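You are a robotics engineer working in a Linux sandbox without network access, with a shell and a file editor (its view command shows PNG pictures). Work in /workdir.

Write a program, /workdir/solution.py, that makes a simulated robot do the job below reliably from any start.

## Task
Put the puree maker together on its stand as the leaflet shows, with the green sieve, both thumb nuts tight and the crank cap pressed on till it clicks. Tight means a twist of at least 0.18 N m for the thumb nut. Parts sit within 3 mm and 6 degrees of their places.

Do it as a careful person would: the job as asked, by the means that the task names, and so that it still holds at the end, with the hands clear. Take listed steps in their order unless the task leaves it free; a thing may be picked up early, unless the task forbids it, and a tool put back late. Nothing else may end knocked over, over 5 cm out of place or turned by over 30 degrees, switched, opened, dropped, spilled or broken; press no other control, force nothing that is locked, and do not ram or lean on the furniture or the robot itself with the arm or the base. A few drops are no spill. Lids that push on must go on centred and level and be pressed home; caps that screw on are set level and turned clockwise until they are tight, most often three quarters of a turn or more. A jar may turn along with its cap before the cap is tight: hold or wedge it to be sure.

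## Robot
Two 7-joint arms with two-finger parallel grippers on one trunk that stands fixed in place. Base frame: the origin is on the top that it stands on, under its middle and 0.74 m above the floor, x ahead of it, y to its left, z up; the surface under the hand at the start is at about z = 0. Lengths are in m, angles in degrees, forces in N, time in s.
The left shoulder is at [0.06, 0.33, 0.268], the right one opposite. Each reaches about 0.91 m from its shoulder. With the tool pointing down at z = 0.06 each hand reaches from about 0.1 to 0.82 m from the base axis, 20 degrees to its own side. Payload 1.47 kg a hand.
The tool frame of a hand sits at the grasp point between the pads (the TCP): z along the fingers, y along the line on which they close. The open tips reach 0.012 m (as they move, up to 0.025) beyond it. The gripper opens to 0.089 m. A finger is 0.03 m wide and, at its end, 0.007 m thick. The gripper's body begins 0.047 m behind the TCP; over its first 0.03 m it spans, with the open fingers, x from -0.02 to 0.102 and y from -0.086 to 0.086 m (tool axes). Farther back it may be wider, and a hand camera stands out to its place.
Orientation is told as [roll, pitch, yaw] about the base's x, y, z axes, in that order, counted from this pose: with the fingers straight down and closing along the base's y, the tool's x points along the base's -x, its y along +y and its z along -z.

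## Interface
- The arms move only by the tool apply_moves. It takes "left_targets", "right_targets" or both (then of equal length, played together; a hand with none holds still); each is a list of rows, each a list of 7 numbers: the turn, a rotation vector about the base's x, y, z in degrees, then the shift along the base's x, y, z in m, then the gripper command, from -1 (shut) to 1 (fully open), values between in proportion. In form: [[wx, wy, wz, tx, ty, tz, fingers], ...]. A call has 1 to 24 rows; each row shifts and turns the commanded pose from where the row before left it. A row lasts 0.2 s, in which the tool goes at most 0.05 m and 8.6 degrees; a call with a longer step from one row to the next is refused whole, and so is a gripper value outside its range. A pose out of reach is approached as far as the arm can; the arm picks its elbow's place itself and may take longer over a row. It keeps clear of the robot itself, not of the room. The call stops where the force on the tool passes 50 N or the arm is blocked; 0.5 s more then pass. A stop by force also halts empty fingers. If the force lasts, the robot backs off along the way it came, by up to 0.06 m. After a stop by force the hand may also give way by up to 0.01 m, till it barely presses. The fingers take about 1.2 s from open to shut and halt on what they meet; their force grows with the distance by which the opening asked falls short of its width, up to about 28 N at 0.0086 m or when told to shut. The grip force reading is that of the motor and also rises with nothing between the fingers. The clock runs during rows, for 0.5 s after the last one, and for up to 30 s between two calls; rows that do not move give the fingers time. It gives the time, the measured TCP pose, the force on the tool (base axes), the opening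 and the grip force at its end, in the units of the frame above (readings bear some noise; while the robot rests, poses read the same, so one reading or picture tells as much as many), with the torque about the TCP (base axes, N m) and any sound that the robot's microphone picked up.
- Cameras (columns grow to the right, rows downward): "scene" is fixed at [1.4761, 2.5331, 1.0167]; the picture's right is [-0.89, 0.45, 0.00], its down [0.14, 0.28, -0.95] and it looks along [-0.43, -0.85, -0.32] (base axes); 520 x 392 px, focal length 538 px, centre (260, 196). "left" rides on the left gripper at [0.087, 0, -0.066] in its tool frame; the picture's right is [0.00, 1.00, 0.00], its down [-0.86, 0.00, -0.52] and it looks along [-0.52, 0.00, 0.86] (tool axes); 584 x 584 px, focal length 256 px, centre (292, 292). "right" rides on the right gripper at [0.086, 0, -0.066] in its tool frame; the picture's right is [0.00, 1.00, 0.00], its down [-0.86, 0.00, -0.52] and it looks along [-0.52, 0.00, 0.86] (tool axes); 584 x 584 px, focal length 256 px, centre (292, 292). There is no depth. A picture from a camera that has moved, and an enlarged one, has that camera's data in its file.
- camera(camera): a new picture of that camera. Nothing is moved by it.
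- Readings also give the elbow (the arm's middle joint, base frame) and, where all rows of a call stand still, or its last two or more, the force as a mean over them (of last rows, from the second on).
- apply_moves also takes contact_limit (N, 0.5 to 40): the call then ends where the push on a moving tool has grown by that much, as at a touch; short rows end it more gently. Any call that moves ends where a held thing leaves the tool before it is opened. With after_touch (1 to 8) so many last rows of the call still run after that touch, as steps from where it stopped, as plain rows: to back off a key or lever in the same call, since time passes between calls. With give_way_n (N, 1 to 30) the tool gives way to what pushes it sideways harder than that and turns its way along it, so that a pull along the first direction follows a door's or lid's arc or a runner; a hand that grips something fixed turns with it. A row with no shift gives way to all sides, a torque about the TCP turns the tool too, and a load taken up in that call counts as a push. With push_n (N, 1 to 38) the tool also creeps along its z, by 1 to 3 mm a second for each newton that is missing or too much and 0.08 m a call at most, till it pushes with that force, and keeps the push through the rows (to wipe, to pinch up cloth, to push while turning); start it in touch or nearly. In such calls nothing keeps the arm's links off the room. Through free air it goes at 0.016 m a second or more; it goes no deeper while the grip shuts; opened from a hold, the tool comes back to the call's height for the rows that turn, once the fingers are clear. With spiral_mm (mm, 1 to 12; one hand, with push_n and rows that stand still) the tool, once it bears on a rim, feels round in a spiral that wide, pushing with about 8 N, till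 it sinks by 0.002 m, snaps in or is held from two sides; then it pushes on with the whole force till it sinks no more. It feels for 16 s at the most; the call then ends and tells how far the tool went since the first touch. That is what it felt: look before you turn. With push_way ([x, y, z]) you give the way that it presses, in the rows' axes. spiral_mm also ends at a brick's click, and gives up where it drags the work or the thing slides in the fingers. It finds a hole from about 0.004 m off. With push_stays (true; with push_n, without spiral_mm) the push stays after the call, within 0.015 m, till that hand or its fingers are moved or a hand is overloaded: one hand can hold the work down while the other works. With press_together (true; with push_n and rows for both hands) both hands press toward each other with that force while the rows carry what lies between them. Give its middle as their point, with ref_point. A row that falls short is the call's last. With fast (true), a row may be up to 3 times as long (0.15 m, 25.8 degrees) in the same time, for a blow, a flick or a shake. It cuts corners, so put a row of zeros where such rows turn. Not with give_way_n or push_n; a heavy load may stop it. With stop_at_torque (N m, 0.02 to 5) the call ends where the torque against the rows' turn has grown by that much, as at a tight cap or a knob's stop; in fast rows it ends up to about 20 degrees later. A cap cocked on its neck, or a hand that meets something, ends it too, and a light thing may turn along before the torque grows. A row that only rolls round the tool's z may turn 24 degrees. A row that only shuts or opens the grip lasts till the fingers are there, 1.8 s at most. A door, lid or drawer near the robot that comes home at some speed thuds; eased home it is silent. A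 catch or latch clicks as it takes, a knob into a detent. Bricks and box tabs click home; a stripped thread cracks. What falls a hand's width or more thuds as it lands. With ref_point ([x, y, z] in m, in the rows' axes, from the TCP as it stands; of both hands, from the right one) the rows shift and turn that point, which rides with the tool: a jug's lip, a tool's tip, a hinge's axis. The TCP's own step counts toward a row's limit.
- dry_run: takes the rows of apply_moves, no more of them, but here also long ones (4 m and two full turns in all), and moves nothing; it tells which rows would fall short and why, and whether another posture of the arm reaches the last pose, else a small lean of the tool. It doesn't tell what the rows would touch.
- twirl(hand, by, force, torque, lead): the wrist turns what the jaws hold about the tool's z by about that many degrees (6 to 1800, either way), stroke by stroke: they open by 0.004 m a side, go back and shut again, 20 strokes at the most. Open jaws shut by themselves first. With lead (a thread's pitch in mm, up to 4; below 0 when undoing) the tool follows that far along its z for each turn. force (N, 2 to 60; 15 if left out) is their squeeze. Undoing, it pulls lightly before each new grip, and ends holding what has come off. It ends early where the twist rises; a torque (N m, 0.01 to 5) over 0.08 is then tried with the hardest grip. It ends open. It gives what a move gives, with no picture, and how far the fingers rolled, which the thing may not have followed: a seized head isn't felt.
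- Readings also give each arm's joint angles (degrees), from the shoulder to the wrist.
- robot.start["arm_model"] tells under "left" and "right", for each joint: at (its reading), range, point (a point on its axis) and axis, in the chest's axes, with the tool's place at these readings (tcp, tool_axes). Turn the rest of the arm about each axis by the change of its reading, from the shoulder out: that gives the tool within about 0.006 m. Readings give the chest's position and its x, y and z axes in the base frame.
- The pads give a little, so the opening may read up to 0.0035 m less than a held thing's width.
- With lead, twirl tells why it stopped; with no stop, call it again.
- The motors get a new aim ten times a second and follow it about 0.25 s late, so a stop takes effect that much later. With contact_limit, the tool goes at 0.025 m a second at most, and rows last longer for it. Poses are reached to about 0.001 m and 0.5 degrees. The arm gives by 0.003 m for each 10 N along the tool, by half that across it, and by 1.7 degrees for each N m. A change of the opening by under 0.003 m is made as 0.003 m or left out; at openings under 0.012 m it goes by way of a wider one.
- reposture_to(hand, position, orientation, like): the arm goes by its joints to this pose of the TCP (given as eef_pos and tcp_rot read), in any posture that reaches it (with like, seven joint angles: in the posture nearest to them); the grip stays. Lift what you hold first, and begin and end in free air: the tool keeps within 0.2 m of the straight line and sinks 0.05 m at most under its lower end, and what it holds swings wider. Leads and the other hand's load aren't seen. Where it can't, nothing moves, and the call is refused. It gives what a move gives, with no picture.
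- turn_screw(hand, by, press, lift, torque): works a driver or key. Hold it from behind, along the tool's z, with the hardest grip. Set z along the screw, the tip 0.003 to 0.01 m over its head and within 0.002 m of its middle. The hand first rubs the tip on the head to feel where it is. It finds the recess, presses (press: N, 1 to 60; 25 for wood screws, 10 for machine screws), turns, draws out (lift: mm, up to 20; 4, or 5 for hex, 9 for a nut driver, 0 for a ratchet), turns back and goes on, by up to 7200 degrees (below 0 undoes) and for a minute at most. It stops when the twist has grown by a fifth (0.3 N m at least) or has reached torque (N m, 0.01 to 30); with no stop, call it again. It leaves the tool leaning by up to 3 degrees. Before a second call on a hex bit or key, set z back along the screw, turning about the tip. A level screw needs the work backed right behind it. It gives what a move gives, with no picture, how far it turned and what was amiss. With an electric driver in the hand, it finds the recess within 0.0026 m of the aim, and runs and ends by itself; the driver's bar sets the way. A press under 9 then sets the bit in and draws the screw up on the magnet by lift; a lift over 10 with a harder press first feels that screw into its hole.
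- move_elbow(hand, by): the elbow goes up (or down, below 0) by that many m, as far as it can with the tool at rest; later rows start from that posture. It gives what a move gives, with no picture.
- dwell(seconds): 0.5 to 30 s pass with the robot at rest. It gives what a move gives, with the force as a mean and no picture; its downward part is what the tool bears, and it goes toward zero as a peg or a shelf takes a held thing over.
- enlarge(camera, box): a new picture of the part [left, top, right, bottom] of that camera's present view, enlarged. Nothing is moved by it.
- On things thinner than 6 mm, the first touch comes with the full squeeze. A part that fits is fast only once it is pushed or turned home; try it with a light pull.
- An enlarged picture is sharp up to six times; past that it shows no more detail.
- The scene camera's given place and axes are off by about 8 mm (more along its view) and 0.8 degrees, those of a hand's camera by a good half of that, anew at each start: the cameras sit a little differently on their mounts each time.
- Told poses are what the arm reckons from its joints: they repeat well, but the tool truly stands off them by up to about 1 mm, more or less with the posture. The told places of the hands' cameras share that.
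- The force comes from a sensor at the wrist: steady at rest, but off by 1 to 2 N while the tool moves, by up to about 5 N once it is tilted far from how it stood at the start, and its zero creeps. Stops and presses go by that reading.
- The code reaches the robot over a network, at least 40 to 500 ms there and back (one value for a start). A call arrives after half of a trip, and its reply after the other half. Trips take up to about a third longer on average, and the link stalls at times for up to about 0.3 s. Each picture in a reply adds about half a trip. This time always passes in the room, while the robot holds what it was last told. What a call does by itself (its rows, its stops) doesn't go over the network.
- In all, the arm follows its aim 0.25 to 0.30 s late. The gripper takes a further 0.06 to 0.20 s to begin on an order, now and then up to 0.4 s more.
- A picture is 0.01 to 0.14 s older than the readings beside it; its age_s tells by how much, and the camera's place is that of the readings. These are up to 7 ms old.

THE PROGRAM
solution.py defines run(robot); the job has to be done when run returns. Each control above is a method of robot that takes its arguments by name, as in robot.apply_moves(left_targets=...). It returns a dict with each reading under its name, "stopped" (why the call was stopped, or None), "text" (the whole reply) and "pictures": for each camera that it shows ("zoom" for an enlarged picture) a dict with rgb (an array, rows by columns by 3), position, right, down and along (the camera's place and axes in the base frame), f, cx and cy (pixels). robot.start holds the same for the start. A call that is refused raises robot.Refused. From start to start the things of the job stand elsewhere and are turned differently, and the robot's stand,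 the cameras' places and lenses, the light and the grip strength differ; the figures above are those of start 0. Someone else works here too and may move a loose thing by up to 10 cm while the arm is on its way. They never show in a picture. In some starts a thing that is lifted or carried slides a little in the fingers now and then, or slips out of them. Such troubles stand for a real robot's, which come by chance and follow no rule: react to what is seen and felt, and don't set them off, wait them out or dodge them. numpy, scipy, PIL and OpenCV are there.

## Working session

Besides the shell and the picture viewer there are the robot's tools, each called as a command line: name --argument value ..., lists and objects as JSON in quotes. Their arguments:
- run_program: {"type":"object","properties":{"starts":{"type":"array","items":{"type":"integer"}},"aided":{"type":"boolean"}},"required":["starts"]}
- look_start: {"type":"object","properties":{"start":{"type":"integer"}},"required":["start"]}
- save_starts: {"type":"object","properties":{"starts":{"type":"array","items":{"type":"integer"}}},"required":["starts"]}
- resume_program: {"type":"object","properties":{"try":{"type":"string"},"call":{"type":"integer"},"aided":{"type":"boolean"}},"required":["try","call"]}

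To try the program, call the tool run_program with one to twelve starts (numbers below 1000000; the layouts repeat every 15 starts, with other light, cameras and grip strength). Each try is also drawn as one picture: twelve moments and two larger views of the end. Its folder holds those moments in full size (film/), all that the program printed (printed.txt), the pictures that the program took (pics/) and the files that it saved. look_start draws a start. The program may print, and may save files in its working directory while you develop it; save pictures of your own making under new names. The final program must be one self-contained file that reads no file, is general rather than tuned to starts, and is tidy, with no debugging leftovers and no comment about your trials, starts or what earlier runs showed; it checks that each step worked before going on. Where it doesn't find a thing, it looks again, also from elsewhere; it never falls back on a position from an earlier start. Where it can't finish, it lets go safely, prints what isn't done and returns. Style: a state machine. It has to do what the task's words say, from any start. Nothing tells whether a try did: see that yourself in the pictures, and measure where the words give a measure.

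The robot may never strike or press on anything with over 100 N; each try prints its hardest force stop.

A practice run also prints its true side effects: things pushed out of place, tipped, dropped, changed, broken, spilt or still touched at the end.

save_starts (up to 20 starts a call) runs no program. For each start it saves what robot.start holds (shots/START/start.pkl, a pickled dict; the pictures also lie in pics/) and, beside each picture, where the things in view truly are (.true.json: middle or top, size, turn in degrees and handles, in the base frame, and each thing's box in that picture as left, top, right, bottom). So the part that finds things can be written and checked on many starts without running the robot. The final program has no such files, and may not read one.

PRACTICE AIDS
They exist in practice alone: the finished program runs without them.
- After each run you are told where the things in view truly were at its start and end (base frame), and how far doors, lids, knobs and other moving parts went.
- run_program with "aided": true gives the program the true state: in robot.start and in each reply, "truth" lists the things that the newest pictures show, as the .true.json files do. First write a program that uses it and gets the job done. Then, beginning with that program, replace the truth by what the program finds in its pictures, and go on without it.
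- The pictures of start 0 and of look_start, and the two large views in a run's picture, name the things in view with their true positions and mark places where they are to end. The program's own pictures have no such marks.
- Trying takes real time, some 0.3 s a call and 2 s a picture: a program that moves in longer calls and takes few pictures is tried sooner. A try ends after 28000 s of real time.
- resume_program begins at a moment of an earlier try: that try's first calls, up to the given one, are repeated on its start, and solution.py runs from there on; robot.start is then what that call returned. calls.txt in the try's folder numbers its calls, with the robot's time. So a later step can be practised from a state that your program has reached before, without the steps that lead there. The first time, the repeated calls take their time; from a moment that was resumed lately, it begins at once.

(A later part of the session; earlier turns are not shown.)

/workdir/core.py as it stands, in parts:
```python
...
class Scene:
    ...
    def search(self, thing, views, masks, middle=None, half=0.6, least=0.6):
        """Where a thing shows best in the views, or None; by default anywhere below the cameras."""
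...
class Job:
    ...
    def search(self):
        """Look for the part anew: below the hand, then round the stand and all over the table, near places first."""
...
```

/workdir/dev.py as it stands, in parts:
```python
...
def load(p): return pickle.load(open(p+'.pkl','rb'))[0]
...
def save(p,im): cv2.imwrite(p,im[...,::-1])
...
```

run_program --starts '[201,202,203,204,205,206,207,208,209,210,211,212]'

```text
start 201: the program ran to its end; ended at 1004 s after 356 calls; force stops 0; side effects: none; picture: runs/037_start201/film.png
truly, at the start (base frame, m): puree bowl middle [0.395, -0.084, 0.026], turned -130.0 degrees; puree hopper middle [0.238, 0.05, 0.025], turned 146.0 degrees; fine sieve middle [0.004, -0.141, 0.009], turned 23.0 degrees; puree paddle middle [0.49, -0.166, 0.044], turned -110.0 degrees; bridge bar middle [0.354, -0.421, 0.008], turned 13.0 degrees; puree crank middle [0.627, -0.266, 0.02], turned -166.0 degrees; thumb nut middle [0.195, -0.234, 0.009], turned -29.0 degrees; thumb nut middle [0.483, -0.327, 0.009], turned 166.0 degrees; crank cap middle [0.52, -0.466, 0.01], turned -74.0 degrees; leaflet middle [0.535, 0.082, 0.133], turned -39.0 degrees
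truly, at the end (base frame, m): puree bowl middle [0.3, -0.188, 0.038], turned -161.0 degrees; puree hopper middle [0.301, -0.188, 0.093], turned 135.0 degrees; fine sieve middle [0.301, -0.188, 0.08], turned 95.0 degrees; puree paddle middle [0.3, -0.186, 0.118], turned -165.0 degrees; bridge bar middle [0.301, -0.188, 0.126], turned 135.0 degrees; puree crank middle [0.294, -0.214, 0.156], turned -105.0 degrees; thumb nut middle [0.24, -0.127, 0.134], turned 4.0 degrees; thumb nut middle [0.361, -0.247, 0.134], turned 149.0 degrees; crank cap middle [0.302, -0.188, 0.16], turned -33.0 degrees
The green sieve slipped out of the fingers.
The puree maker is assembled.

start 202: the program ran to its end; ended at 929 s after 353 calls; force stops 0; side effects: none; picture: runs/037_start202/film.png
truly, at the start (base frame, m): puree bowl middle [0.018, -0.194, 0.026], turned -23.0 degrees; puree hopper middle [0.24, -0.024, 0.025], turned 57.0 degrees; puree paddle middle [0.225, -0.414, 0.044], turned -24.0 degrees; bridge bar middle [0.59, -0.508, 0.008], turned -60.0 degrees; puree crank middle [0.302, -0.472, 0.02], turned -129.0 degrees; thumb nut middle [0.243, -0.267, 0.009], turned 132.0 degrees; thumb nut middle [0.373, -0.348, 0.009], turned -179.0 degrees; crank cap middle [0.426, -0.229, 0.01], turned 89.0 degrees; leaflet middle [0.609, -0.03, 0.133], turned -42.0 degrees
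truly, at the end (base frame, m): puree bowl middle [0.3, -0.186, 0.038], turned -9.0 degrees; puree hopper middle [0.3, -0.187, 0.093], turned 135.0 degrees; fine sieve middle [0.299, -0.187, 0.08], turned 58.0 degrees; puree paddle middle [0.302, -0.186, 0.118], turned 74.0 degrees; bridge bar middle [0.3, -0.187, 0.126], turned -45.0 degrees; puree crank middle [0.292, -0.212, 0.156], turned -106.0 degrees; thumb nut middle [0.361, -0.248, 0.134], turned -175.0 degrees; crank cap middle [0.3, -0.187, 0.16], turned 40.0 degrees
The puree maker is assembled.

start 203: the program ran to its end; ended at 936 s after 352 calls; force stops 0; side effects: none; picture: runs/037_start203/film.png
truly, at the start (base frame, m): puree bowl middle [0.024, 0.21, 0.026], turned -93.0 degrees; puree hopper middle [0.258, 0.25, 0.025], turned 89.0 degrees; fine sieve middle [0.124, 0.48, 0.009], turned 11.0 degrees; puree paddle middle [0.241, -0.046, 0.044], turned -66.0 degrees; bridge bar middle [0.056, -0.205, 0.008], turned 5.0 degrees; puree crank middle [0.241, -0.193, 0.02], turned -92.0 degrees; thumb nut middle [0.147, -0.101, 0.009], turned -28.0 degrees; thumb nut middle [0.362, 0.055, 0.009], turned -121.0 degrees; crank cap middle [0.329, -0.189, 0.01], turned 99.0 degrees; stoneware crock middle [0.55, -0.345, 0.043], turned -90.0 degrees; leaflet middle [0.533, 0.029, 0.133], turned -88.0 degrees
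truly, at the end (base frame, m): puree bowl middle [0.179, 0.106, 0.038], turned 14.0 degrees; puree hopper middle [0.181, 0.105, 0.093], turned 90.0 degrees; fine sieve middle [0.18, 0.105, 0.08], turned -64.0 degrees; puree paddle middle [0.179, 0.104, 0.118], turned -89.0 degrees; bridge bar middle [0.181, 0.105, 0.126], turned -90.0 degrees; puree crank middle [0.158, 0.092, 0.156], turned -149.0 degrees; thumb nut middle [0.18, 0.19, 0.134], turned -112.0 degrees; thumb nut middle [0.18, 0.02, 0.134], turned -175.0 degrees; crank cap middle [0.181, 0.105, 0.16], turned 88.0 degrees
The first thumb nut slipped out of the fingers.
The puree maker is assembled.

start 204: the program ran to its end; ended at 954 s after 410 calls; force stops 0; side effects: none; picture: runs/037_start204/film.png
truly, at the start (base frame, m): puree bowl middle [0.271, 0.357, 0.026], turned -111.0 degrees; puree hopper middle [0.52, 0.219, 0.025], turned -134.0 degrees; fine sieve middle [0.43, 0.538, 0.009], turned 97.0 degrees; puree paddle middle [0.206, -0.066, 0.044], turned -91.0 degrees; bridge bar middle [0.342, -0.072, 0.008], turned 58.0 degrees; puree crank middle [0.177, 0.228, 0.02], turned 57.0 degrees; thumb nut middle [0.15, 0.129, 0.009], turned -106.0 degrees; thumb nut middle [0.371, 0.105, 0.009], turned 117.0 degrees; leaflet middle [0.595, -0.032, 0.133], turned -134.0 degrees
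truly, at the end (base frame, m): puree bowl middle [0.308, 0.195, 0.038], turned -154.0 degrees; puree hopper middle [0.308, 0.194, 0.093], turned -135.0 degrees; fine sieve middle [0.308, 0.194, 0.08], turned 42.0 degrees; puree paddle middle [0.309, 0.192, 0.118], turned -15.0 degrees; bridge bar middle [0.308, 0.194, 0.126], turned 45.0 degrees; puree crank middle [0.282, 0.2, 0.156], turned 166.0 degrees; crank cap middle [0.308, 0.194, 0.16], turned 8.0 degrees
The bridge bar slipped out of the fingers.
The puree maker is assembled.

start 205: the program ran to its end; ended at 879 s after 372 calls; force stops 0; side effects: none; picture: runs/037_start205/film.png
truly, at the start (base frame, m): puree bowl middle [0.281, 0.401, 0.026], turned 26.0 degrees; puree hopper middle [0.517, 0.293, 0.025], turned -24.0 degrees; fine sieve middle [0.603, 0.534, 0.009], turned 86.0 degrees; puree paddle middle [0.177, 0.114, 0.045], turned -31.0 degrees; bridge bar middle [0.167, -0.182, 0.008], turned -13.0 degrees; puree crank middle [0.384, 0.035, 0.02], turned 77.0 degrees; thumb nut middle [0.347, 0.101, 0.009], turned 102.0 degrees; thumb nut middle [0.087, -0.066, 0.009], turned 85.0 degrees; crank cap middle [0.232, -0.035, 0.01], turned 179.0 degrees; leaflet middle [0.607, -0.016, 0.133], turned -130.0 degrees
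truly, at the end (base frame, m): puree bowl middle [0.308, 0.193, 0.038], turned -6.0 degrees; puree hopper middle [0.308, 0.195, 0.093], turned -135.0 degrees; fine sieve middle [0.308, 0.194, 0.08], turned 41.0 degrees; puree paddle middle [0.308, 0.192, 0.118], turned -15.0 degrees; bridge bar middle [0.307, 0.194, 0.126], turned 45.0 degrees; puree crank middle [0.282, 0.201, 0.156], turned 165.0 degrees; thumb nut middle [0.247, 0.134, 0.134], turned 80.0 degrees; thumb nut middle [0.368, 0.255, 0.134], turned 55.0 degrees; crank cap middle [0.308, 0.194, 0.16], turned -152.0 degrees
The puree maker is assembled.

start 206: the program ran to its end; ended at 847 s after 337 calls; force stops 0; side effects: none; picture: runs/037_start206/film.png
truly, at the start (base frame, m): puree bowl middle [0.434, 0.118, 0.026], turned -146.0 degrees; puree hopper middle [0.545, 0.264, 0.025], turned -131.0 degrees; fine sieve middle [0.345, 0.397, 0.009], turned 51.0 degrees; puree paddle middle [0.331, 0.02, 0.044], turned 34.0 degrees; bridge bar middle [0.024, 0.139, 0.008], turned -22.0 degrees; thumb nut middle [0.199, -0.157, 0.009], turned 94.0 degrees; thumb nut middle [0.189, 0.287, 0.009], turned -158.0 degrees; crank cap middle [0.115, -0.083, 0.01], turned -94.0 degrees; leaflet middle [0.609, 0.007, 0.133], turned -127.0 degrees; coarse sieve middle [0.661, 0.421, 0.009], turned -135.0 degrees
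truly, at the end (base frame, m): puree bowl middle [0.307, 0.195, 0.038], turned -133.0 degrees; puree hopper middle [0.308, 0.195, 0.093], turned 45.0 degrees; fine sieve middle [0.308, 0.195, 0.08], turned 6.0 degrees; puree paddle middle [0.309, 0.196, 0.118], turned 105.0 degrees; bridge bar middle [0.308, 0.195, 0.126], turned 45.0 degrees; puree crank middle [0.282, 0.202, 0.156], turned 165.0 degrees; thumb nut middle [0.247, 0.134, 0.134], turned 93.0 degrees; thumb nut middle [0.368, 0.255, 0.134], turned -175.0 degrees; crank cap middle [0.308, 0.195, 0.16], turned -108.0 degrees
The puree maker is assembled.

start 207: the program ran to its end; ended at 1077 s after 432 calls; force stops 0; side effects: none; picture: runs/037_start207/film.png
truly, at the start (base frame, m): puree bowl middle [0.171, -0.224, 0.026], turned -139.0 degrees; puree hopper middle [0.277, -0.023, 0.025], turned 75.0 degrees; fine sieve middle [0.091, -0.11, 0.009], turned -56.0 degrees; puree paddle middle [0.488, -0.23, 0.044], turned 4.0 degrees; bridge bar middle [0.382, -0.445, 0.008], turned 128.0 degrees; puree crank middle [0.597, -0.309, 0.02], turned 166.0 degrees; thumb nut middle [0.415, -0.159, 0.009], turned -42.0 degrees; thumb nut middle [0.311, -0.312, 0.009], turned 122.0 degrees; crank cap middle [0.697, -0.269, 0.01], turned 32.0 degrees; leaflet middle [0.569, 0.013, 0.133], turned -44.0 degrees
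truly, at the end (base frame, m): puree bowl middle [0.3, -0.187, 0.038], turned -107.0 degrees; puree hopper middle [0.3, -0.188, 0.093], turned 135.0 degrees; fine sieve middle [0.3, -0.188, 0.08], turned -111.0 degrees; puree paddle middle [0.303, -0.188, 0.118], turned 75.0 degrees; bridge bar middle [0.3, -0.188, 0.126], turned 135.0 degrees; puree crank middle [0.294, -0.214, 0.156], turned -105.0 degrees; thumb nut middle [0.24, -0.127, 0.134], turned -40.0 degrees; thumb nut middle [0.361, -0.248, 0.134], turned 23.0 degrees; crank cap middle [0.301, -0.189, 0.16], turned 63.0 degrees
The second thumb nut slipped out of the fingers.
The puree maker is assembled.

start 208: the program ran to its end; ended at 818 s after 314 calls; force stops 0; side effects: none; picture: runs/037_start208/film.png
truly, at the start (base frame, m): puree bowl middle [0.093, 0.167, 0.026], turned 174.0 degrees; puree hopper middle [0.353, 0.301, 0.025], turned -87.0 degrees; fine sieve middle [0.213, 0.404, 0.009], turned 91.0 degrees; puree paddle middle [0.312, -0.139, 0.044], turned 149.0 degrees; bridge bar middle [0.179, -0.118, 0.008], turned 80.0 degrees; puree crank middle [0.396, 0.124, 0.02], turned -33.0 degrees; thumb nut middle [0.077, -0.087, 0.009], turned -70.0 degrees; thumb nut middle [0.46, -0.139, 0.009], turned -78.0 degrees; crank cap middle [0.394, -0.303, 0.01], turned 91.0 degrees; leaflet middle [0.572, 0.185, 0.133], turned -89.0 degrees
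truly, at the end (base frame, m): puree bowl middle [0.231, 0.104, 0.038], turned -141.0 degrees; puree hopper middle [0.23, 0.104, 0.093], turned -90.0 degrees; fine sieve middle [0.231, 0.104, 0.08], turned 61.0 degrees; puree paddle middle [0.231, 0.106, 0.118], turned 150.0 degrees; bridge bar middle [0.23, 0.104, 0.126], turned 90.0 degrees; puree crank middle [0.207, 0.091, 0.156], turned -150.0 degrees; thumb nut middle [0.23, 0.19, 0.134], turned -101.0 degrees; thumb nut middle [0.23, 0.02, 0.134], turned -123.0 degrees; crank cap middle [0.231, 0.104, 0.16], turned 146.0 degrees
The puree maker is assembled.

start 209: the program ran to its end; ended at 843 s after 389 calls; force stops 0; side effects: none; picture: runs/037_start209/film.png
truly, at the start (base frame, m): puree bowl middle [0.375, 0.413, 0.026], turned -156.0 degrees; puree hopper middle [0.551, 0.262, 0.025], turned -132.0 degrees; fine sieve middle [0.46, 0.523, 0.009], turned -10.0 degrees; puree paddle middle [0.181, -0.155, 0.044], turned -133.0 degrees; bridge bar middle [0.117, -0.024, 0.008], turned 43.0 degrees; puree crank middle [0.325, 0.041, 0.02], turned -63.0 degrees; thumb nut middle [0.264, 0.306, 0.009], turned 9.0 degrees; thumb nut middle [0.397, 0.134, 0.009], turned 10.0 degrees; crank cap middle [0.157, 0.164, 0.01], turned -20.0 degrees; leaflet middle [0.555, -0.033, 0.133], turned -129.0 degrees
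truly, at the end (base frame, m): puree bowl middle [0.309, 0.195, 0.038], turned 160.0 degrees; puree hopper middle [0.308, 0.195, 0.093], turned 45.0 degrees; fine sieve middle [0.308, 0.194, 0.08], turned -69.0 degrees; puree paddle middle [0.305, 0.195, 0.118], turned -134.0 degrees; bridge bar middle [0.307, 0.194, 0.126], turned 45.0 degrees; puree crank middle [0.281, 0.201, 0.156], turned 166.0 degrees; thumb nut middle [0.368, 0.255, 0.134], turned 13.0 degrees; thumb nut middle [0.247, 0.134, 0.134], turned -42.0 degrees; crank cap middle [0.307, 0.194, 0.16], turned -32.0 degrees
The puree maker is assembled.

start 210: the program ran to its end; ended at 924 s after 366 calls; force stops 0; side effects: none; picture: runs/037_start210/film.png
truly, at the start (base frame, m): puree bowl middle [0.314, 0.38, 0.026], turned -173.0 degrees; puree hopper middle [0.495, 0.289, 0.025], turned -141.0 degrees; fine sieve middle [0.417, 0.519, 0.009], turned -38.0 degrees; puree paddle middle [0.209, 0.256, 0.044], turned 144.0 degrees; bridge bar middle [0.276, -0.131, 0.008], turned -47.0 degrees; puree crank middle [0.057, 0.093, 0.02], turned 144.0 degrees; thumb nut middle [0.299, 0.061, 0.009], turned -39.0 degrees; thumb nut middle [0.175, 0.153, 0.009], turned -40.0 degrees; crank cap middle [0.135, 0.118, 0.01], turned 51.0 degrees; leaflet middle [0.555, -0.036, 0.133], turned -141.0 degrees
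truly, at the end (base frame, m): puree bowl middle [0.308, 0.196, 0.038], turned 143.0 degrees; puree hopper middle [0.307, 0.195, 0.093], turned -135.0 degrees; fine sieve middle [0.307, 0.196, 0.08], turned -98.0 degrees; puree paddle middle [0.309, 0.197, 0.118], turned 110.0 degrees; bridge bar middle [0.307, 0.195, 0.126], turned 45.0 degrees; puree crank middle [0.282, 0.201, 0.156], turned 167.0 degrees; thumb nut middle [0.247, 0.134, 0.134], turned -8.0 degrees; crank cap middle [0.308, 0.196, 0.16], turned 21.0 degrees
The puree maker is assembled.

start 211: the program ran to its end; ended at 971 s after 338 calls; force stops 0; side effects: none; picture: runs/037_start211/film.png
truly, at the start (base frame, m): puree bowl middle [0.104, -0.128, 0.026], turned 87.0 degrees; puree hopper middle [0.287, -0.029, 0.025], turned -115.0 degrees; fine sieve middle [0.223, -0.292, 0.009], turned 65.0 degrees; puree paddle middle [0.456, -0.222, 0.044], turned -158.0 degrees; bridge bar middle [0.459, -0.451, 0.008], turned -79.0 degrees; puree crank middle [0.539, -0.302, 0.02], turned -128.0 degrees; thumb nut middle [0.633, -0.351, 0.009], turned 162.0 degrees; thumb nut middle [0.445, -0.075, 0.009], turned -76.0 degrees; crank cap middle [0.395, -0.135, 0.01], turned 54.0 degrees; leaflet middle [0.504, 0.079, 0.133], turned -46.0 degrees
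truly, at the end (base frame, m): puree bowl middle [0.302, -0.188, 0.038], turned 60.0 degrees; puree hopper middle [0.301, -0.188, 0.093], turned -45.0 degrees; fine sieve middle [0.301, -0.187, 0.08], turned 111.0 degrees; puree paddle middle [0.3, -0.185, 0.118], turned -165.0 degrees; bridge bar middle [0.301, -0.187, 0.126], turned -45.0 degrees; puree crank middle [0.294, -0.213, 0.156], turned -105.0 degrees; thumb nut middle [0.24, -0.127, 0.134], turned -158.0 degrees; thumb nut middle [0.361, -0.247, 0.134], turned -118.0 degrees; crank cap middle [0.302, -0.187, 0.16], turned 55.0 degrees
The puree maker is assembled.

start 212: the program ran to its end; ended at 925 s after 351 calls; force stops 0; side effects: none; picture: runs/037_start212/film.png
truly, at the start (base frame, m): puree bowl middle [0.336, 0.438, 0.026], turned -8.0 degrees; puree hopper middle [0.526, 0.31, 0.025], turned -124.0 degrees; fine sieve middle [0.473, 0.505, 0.009], turned -8.0 degrees; puree paddle middle [0.266, 0.02, 0.044], turned 32.0 degrees; bridge bar middle [0.093, 0.021, 0.008], turned -44.0 degrees; puree crank middle [0.159, 0.17, 0.02], turned -155.0 degrees; thumb nut middle [0.282, -0.165, 0.009], turned 80.0 degrees; thumb nut middle [0.353, 0.049, 0.009], turned 89.0 degrees; crank cap middle [0.398, 0.098, 0.01], turned 150.0 degrees; leaflet middle [0.628, 0.006, 0.133], turned -139.0 degrees
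truly, at the end (base frame, m): puree bowl middle [0.308, 0.196, 0.038], turned -69.0 degrees; puree hopper middle [0.308, 0.196, 0.093], turned 45.0 degrees; fine sieve middle [0.308, 0.196, 0.08], turned -53.0 degrees; puree paddle middle [0.308, 0.193, 0.118], turned -15.0 degrees; bridge bar middle [0.307, 0.195, 0.126], turned 45.0 degrees; puree crank middle [0.282, 0.202, 0.156], turned 165.0 degrees; thumb nut middle [0.247, 0.134, 0.134], turned 82.0 degrees; crank cap middle [0.308, 0.195, 0.16], turned 165.0 degrees
The puree maker is assembled.
```

View /workdir/runs/037_start204/film.png

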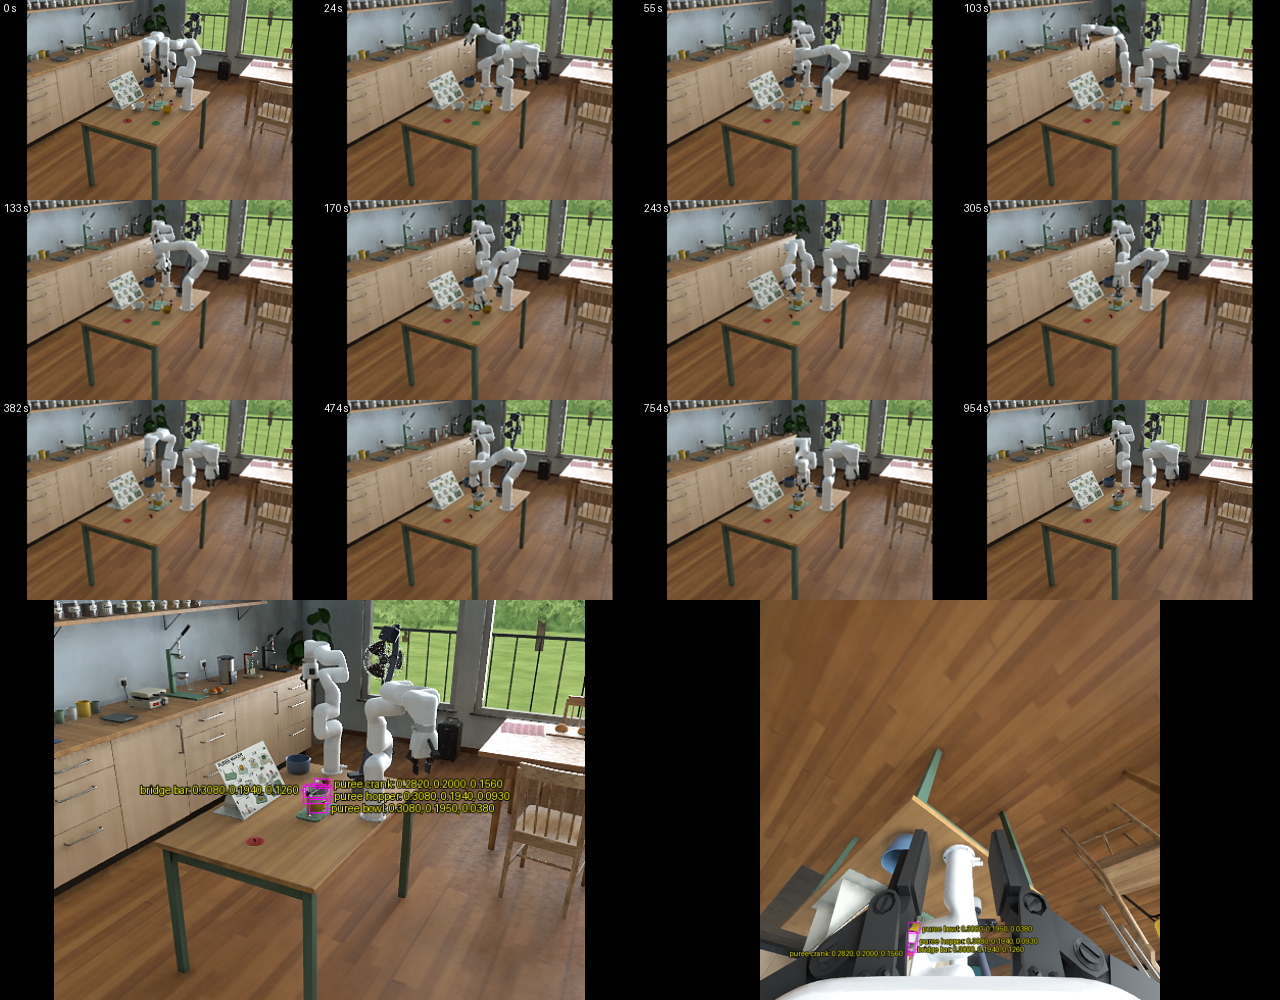

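```bash
cd /workdir; ls runs/037_start204 runs/037_start204/film; ls runs/037_start204/pics | tail -8; tail -30 runs/037_start204/calls.txt | cut -c1-200
```

```text
runs/037_start204:
calls.txt
film
film.png
pics
printed.txt
solution.py

runs/037_start204/film:
00_0s.png
01_24s.png
02_55s.png
03_103s.png
04_133s.png
05_170s.png
06_243s.png
07_305s.png
08_382s.png
09_474s.png
10_754s.png
11_954s.png
438_zoom.json
438_zoom.png
441_zoom.json
441_zoom.png
444_zoom.json
444_zoom.png
451_zoom.json
451_zoom.png
381 915.6 s reposture_to
382 917.8 s reposture_to
383 920.5 s reposture_to
384 922.3 s apply_moves
385 922.4 s camera
386 922.7 s dry_run
387 923.1 s dry_run
388 925.2 s apply_moves
389 925.3 s enlarge
390 929.2 s apply_moves
391 930.3 s apply_moves
392 930.4 s enlarge
393 931.9 s apply_moves
394 933.0 s apply_moves
395 933.1 s enlarge
396 933.8 s dry_run
397 937.4 s apply_moves
398 937.5 s enlarge
399 938.4 s apply_moves
400 940.0 s apply_moves
401 943.0 s apply_moves
402 943.9 s apply_moves
403 945.7 s apply_moves
404 946.9 s apply_moves
405 947.0 s enlarge
406 947.2 s dry_run
407 948.8 s apply_moves
408 950.6 s reposture_to
409 952.4 s reposture_to
410 954.4 s reposture_to
```

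```bash
cd /workdir && cat > o65.py <<'E'
import sys,glob,json,re
import numpy as np
from PIL import Image,ImageDraw
run=sys.argv[1]
dirs=sorted(glob.glob(f'runs/{run}_start*'))
W=330
M=Image.new('RGB',(W*4,W*((len(dirs)+3)//4)))
for k,d in enumerate(dirs):
    js=sorted(glob.glob(d+'/pics/*.json'),key=lambda f:int(re.search(r'/(\d+)_',f[len(d):]).group(1)))
    js=[j for j in js if 'true' not in j]
    last=json.load(open(js[-1]))
    if k==0: print(last)
    # stand position from the last zoom (looks at the cap)
    P=np.array(last['position']);im=Image.open(js[-1][:-5]+'.png')
    ray=np.array(last['along'])+np.array(last['right'])*(im.width/2-last['cx'])/last['f']+np.array(last['down'])*(im.height/2-last['cy'])/last['f']
    S=P+ray*(0.16-P[2])/ray[2]
    best=None
    for j in js[::-1][:14]:
        if 'zoom' in j or 'scene' in j: continue
        c=json.load(open(j)); v=S-[0,0,.03]-np.array(c['position'])
        z=v@c['along']
        if z<0.05: continue
        u=c['cx']+c['f']*(v@c['right'])/z; w=c['cy']+c['f']*(v@c['down'])/z
        if 40<u<544 and 30<w<400: best=(j,u,w,c['f']*0.13/z); break
    if best:
        j,u,w,r=best
        t=Image.open(j[:-5]+'.png').crop((u-r,w-r,u+r,w+r)).resize((W,W),Image.LANCZOS)
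        ImageDraw.Draw(t).text((4,4),d[-3:]+' '+j.split('/')[-1]+' of '+js[-1].split('/')[-1],fill='yellow')
        M.paste(t,(W*(k%4),W*(k//4)))
M.save('tmp/a.png')
E
python3 o65.py 037
```

```text
{'position': [0.2814, -0.1061, 0.293], 'right': [0.9659, 0.2592, 0.0018], 'down': [0.2214, -0.8285, 0.5144], 'along': [0.1348, -0.4964, -0.8576], 'f': 1527.2, 'cx': 303.9, 'cy': 220.5, 'age_s': 0.082}
```

View /workdir/tmp/a.png

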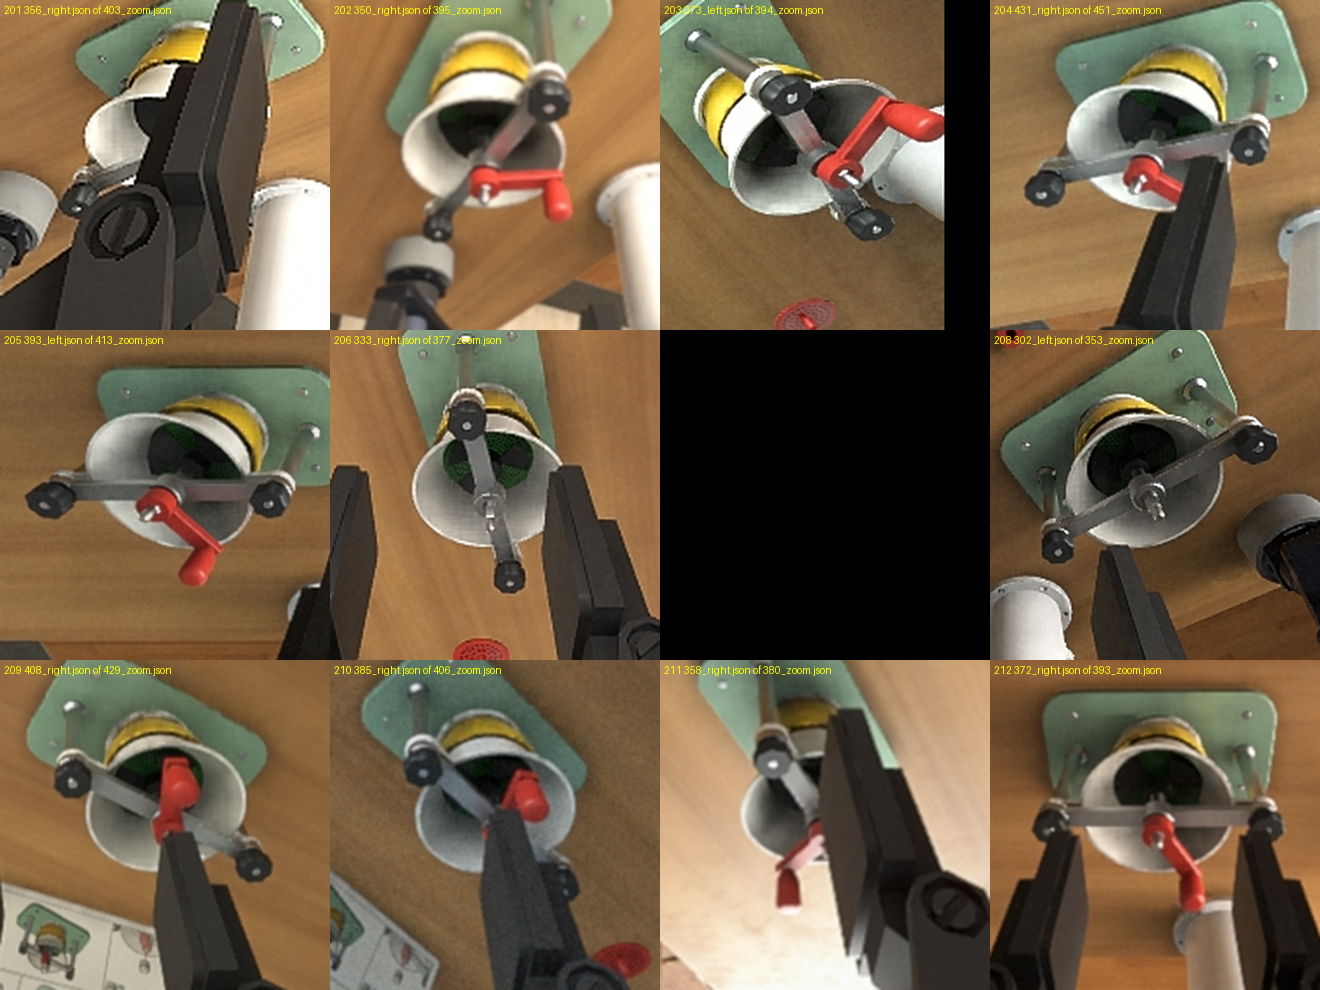

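```bash
cd /workdir && cat > o66.py <<'E'
import sys,glob,json
import numpy as np
from PIL import Image,ImageDraw
run=sys.argv[1]
dirs=sorted(glob.glob(f'runs/{run}_start*'))
W,H=330,230
M=Image.new('RGB',(W*4,H*((len(dirs)+3)//4)))
for k,d in enumerate(dirs):
    f=sorted(glob.glob(d+'/film/*.png'))
    a,b=(np.asarray(Image.open(x).convert('RGB'),float) for x in (f[0],f[-1]))
    diff=np.abs(a-b).max(2)>45
    o=b.copy(); o[diff]=0.4*o[diff]+0.6*np.array([255,0,255])
    s=a.shape[1]/520
    t=Image.fromarray(o.astype('uint8')).crop((120*s,110*s,400*s,305*s)).resize((W,H),Image.LANCZOS)
    ImageDraw.Draw(t).text((4,4),d[-3:],fill='yellow')
    M.paste(t,(W*(k%4),H*(k//4)))
M.save('tmp/a.png')
E
python3 o66.py 037; cat runs/037_start*/printed.txt | sort | uniq -c
```

```text
      1 The bridge bar slipped out of the fingers.
      1 The first thumb nut slipped out of the fingers.
      1 The green sieve slipped out of the fingers.
     12 The puree maker is assembled.
      1 The second thumb nut slipped out of the fingers.
```

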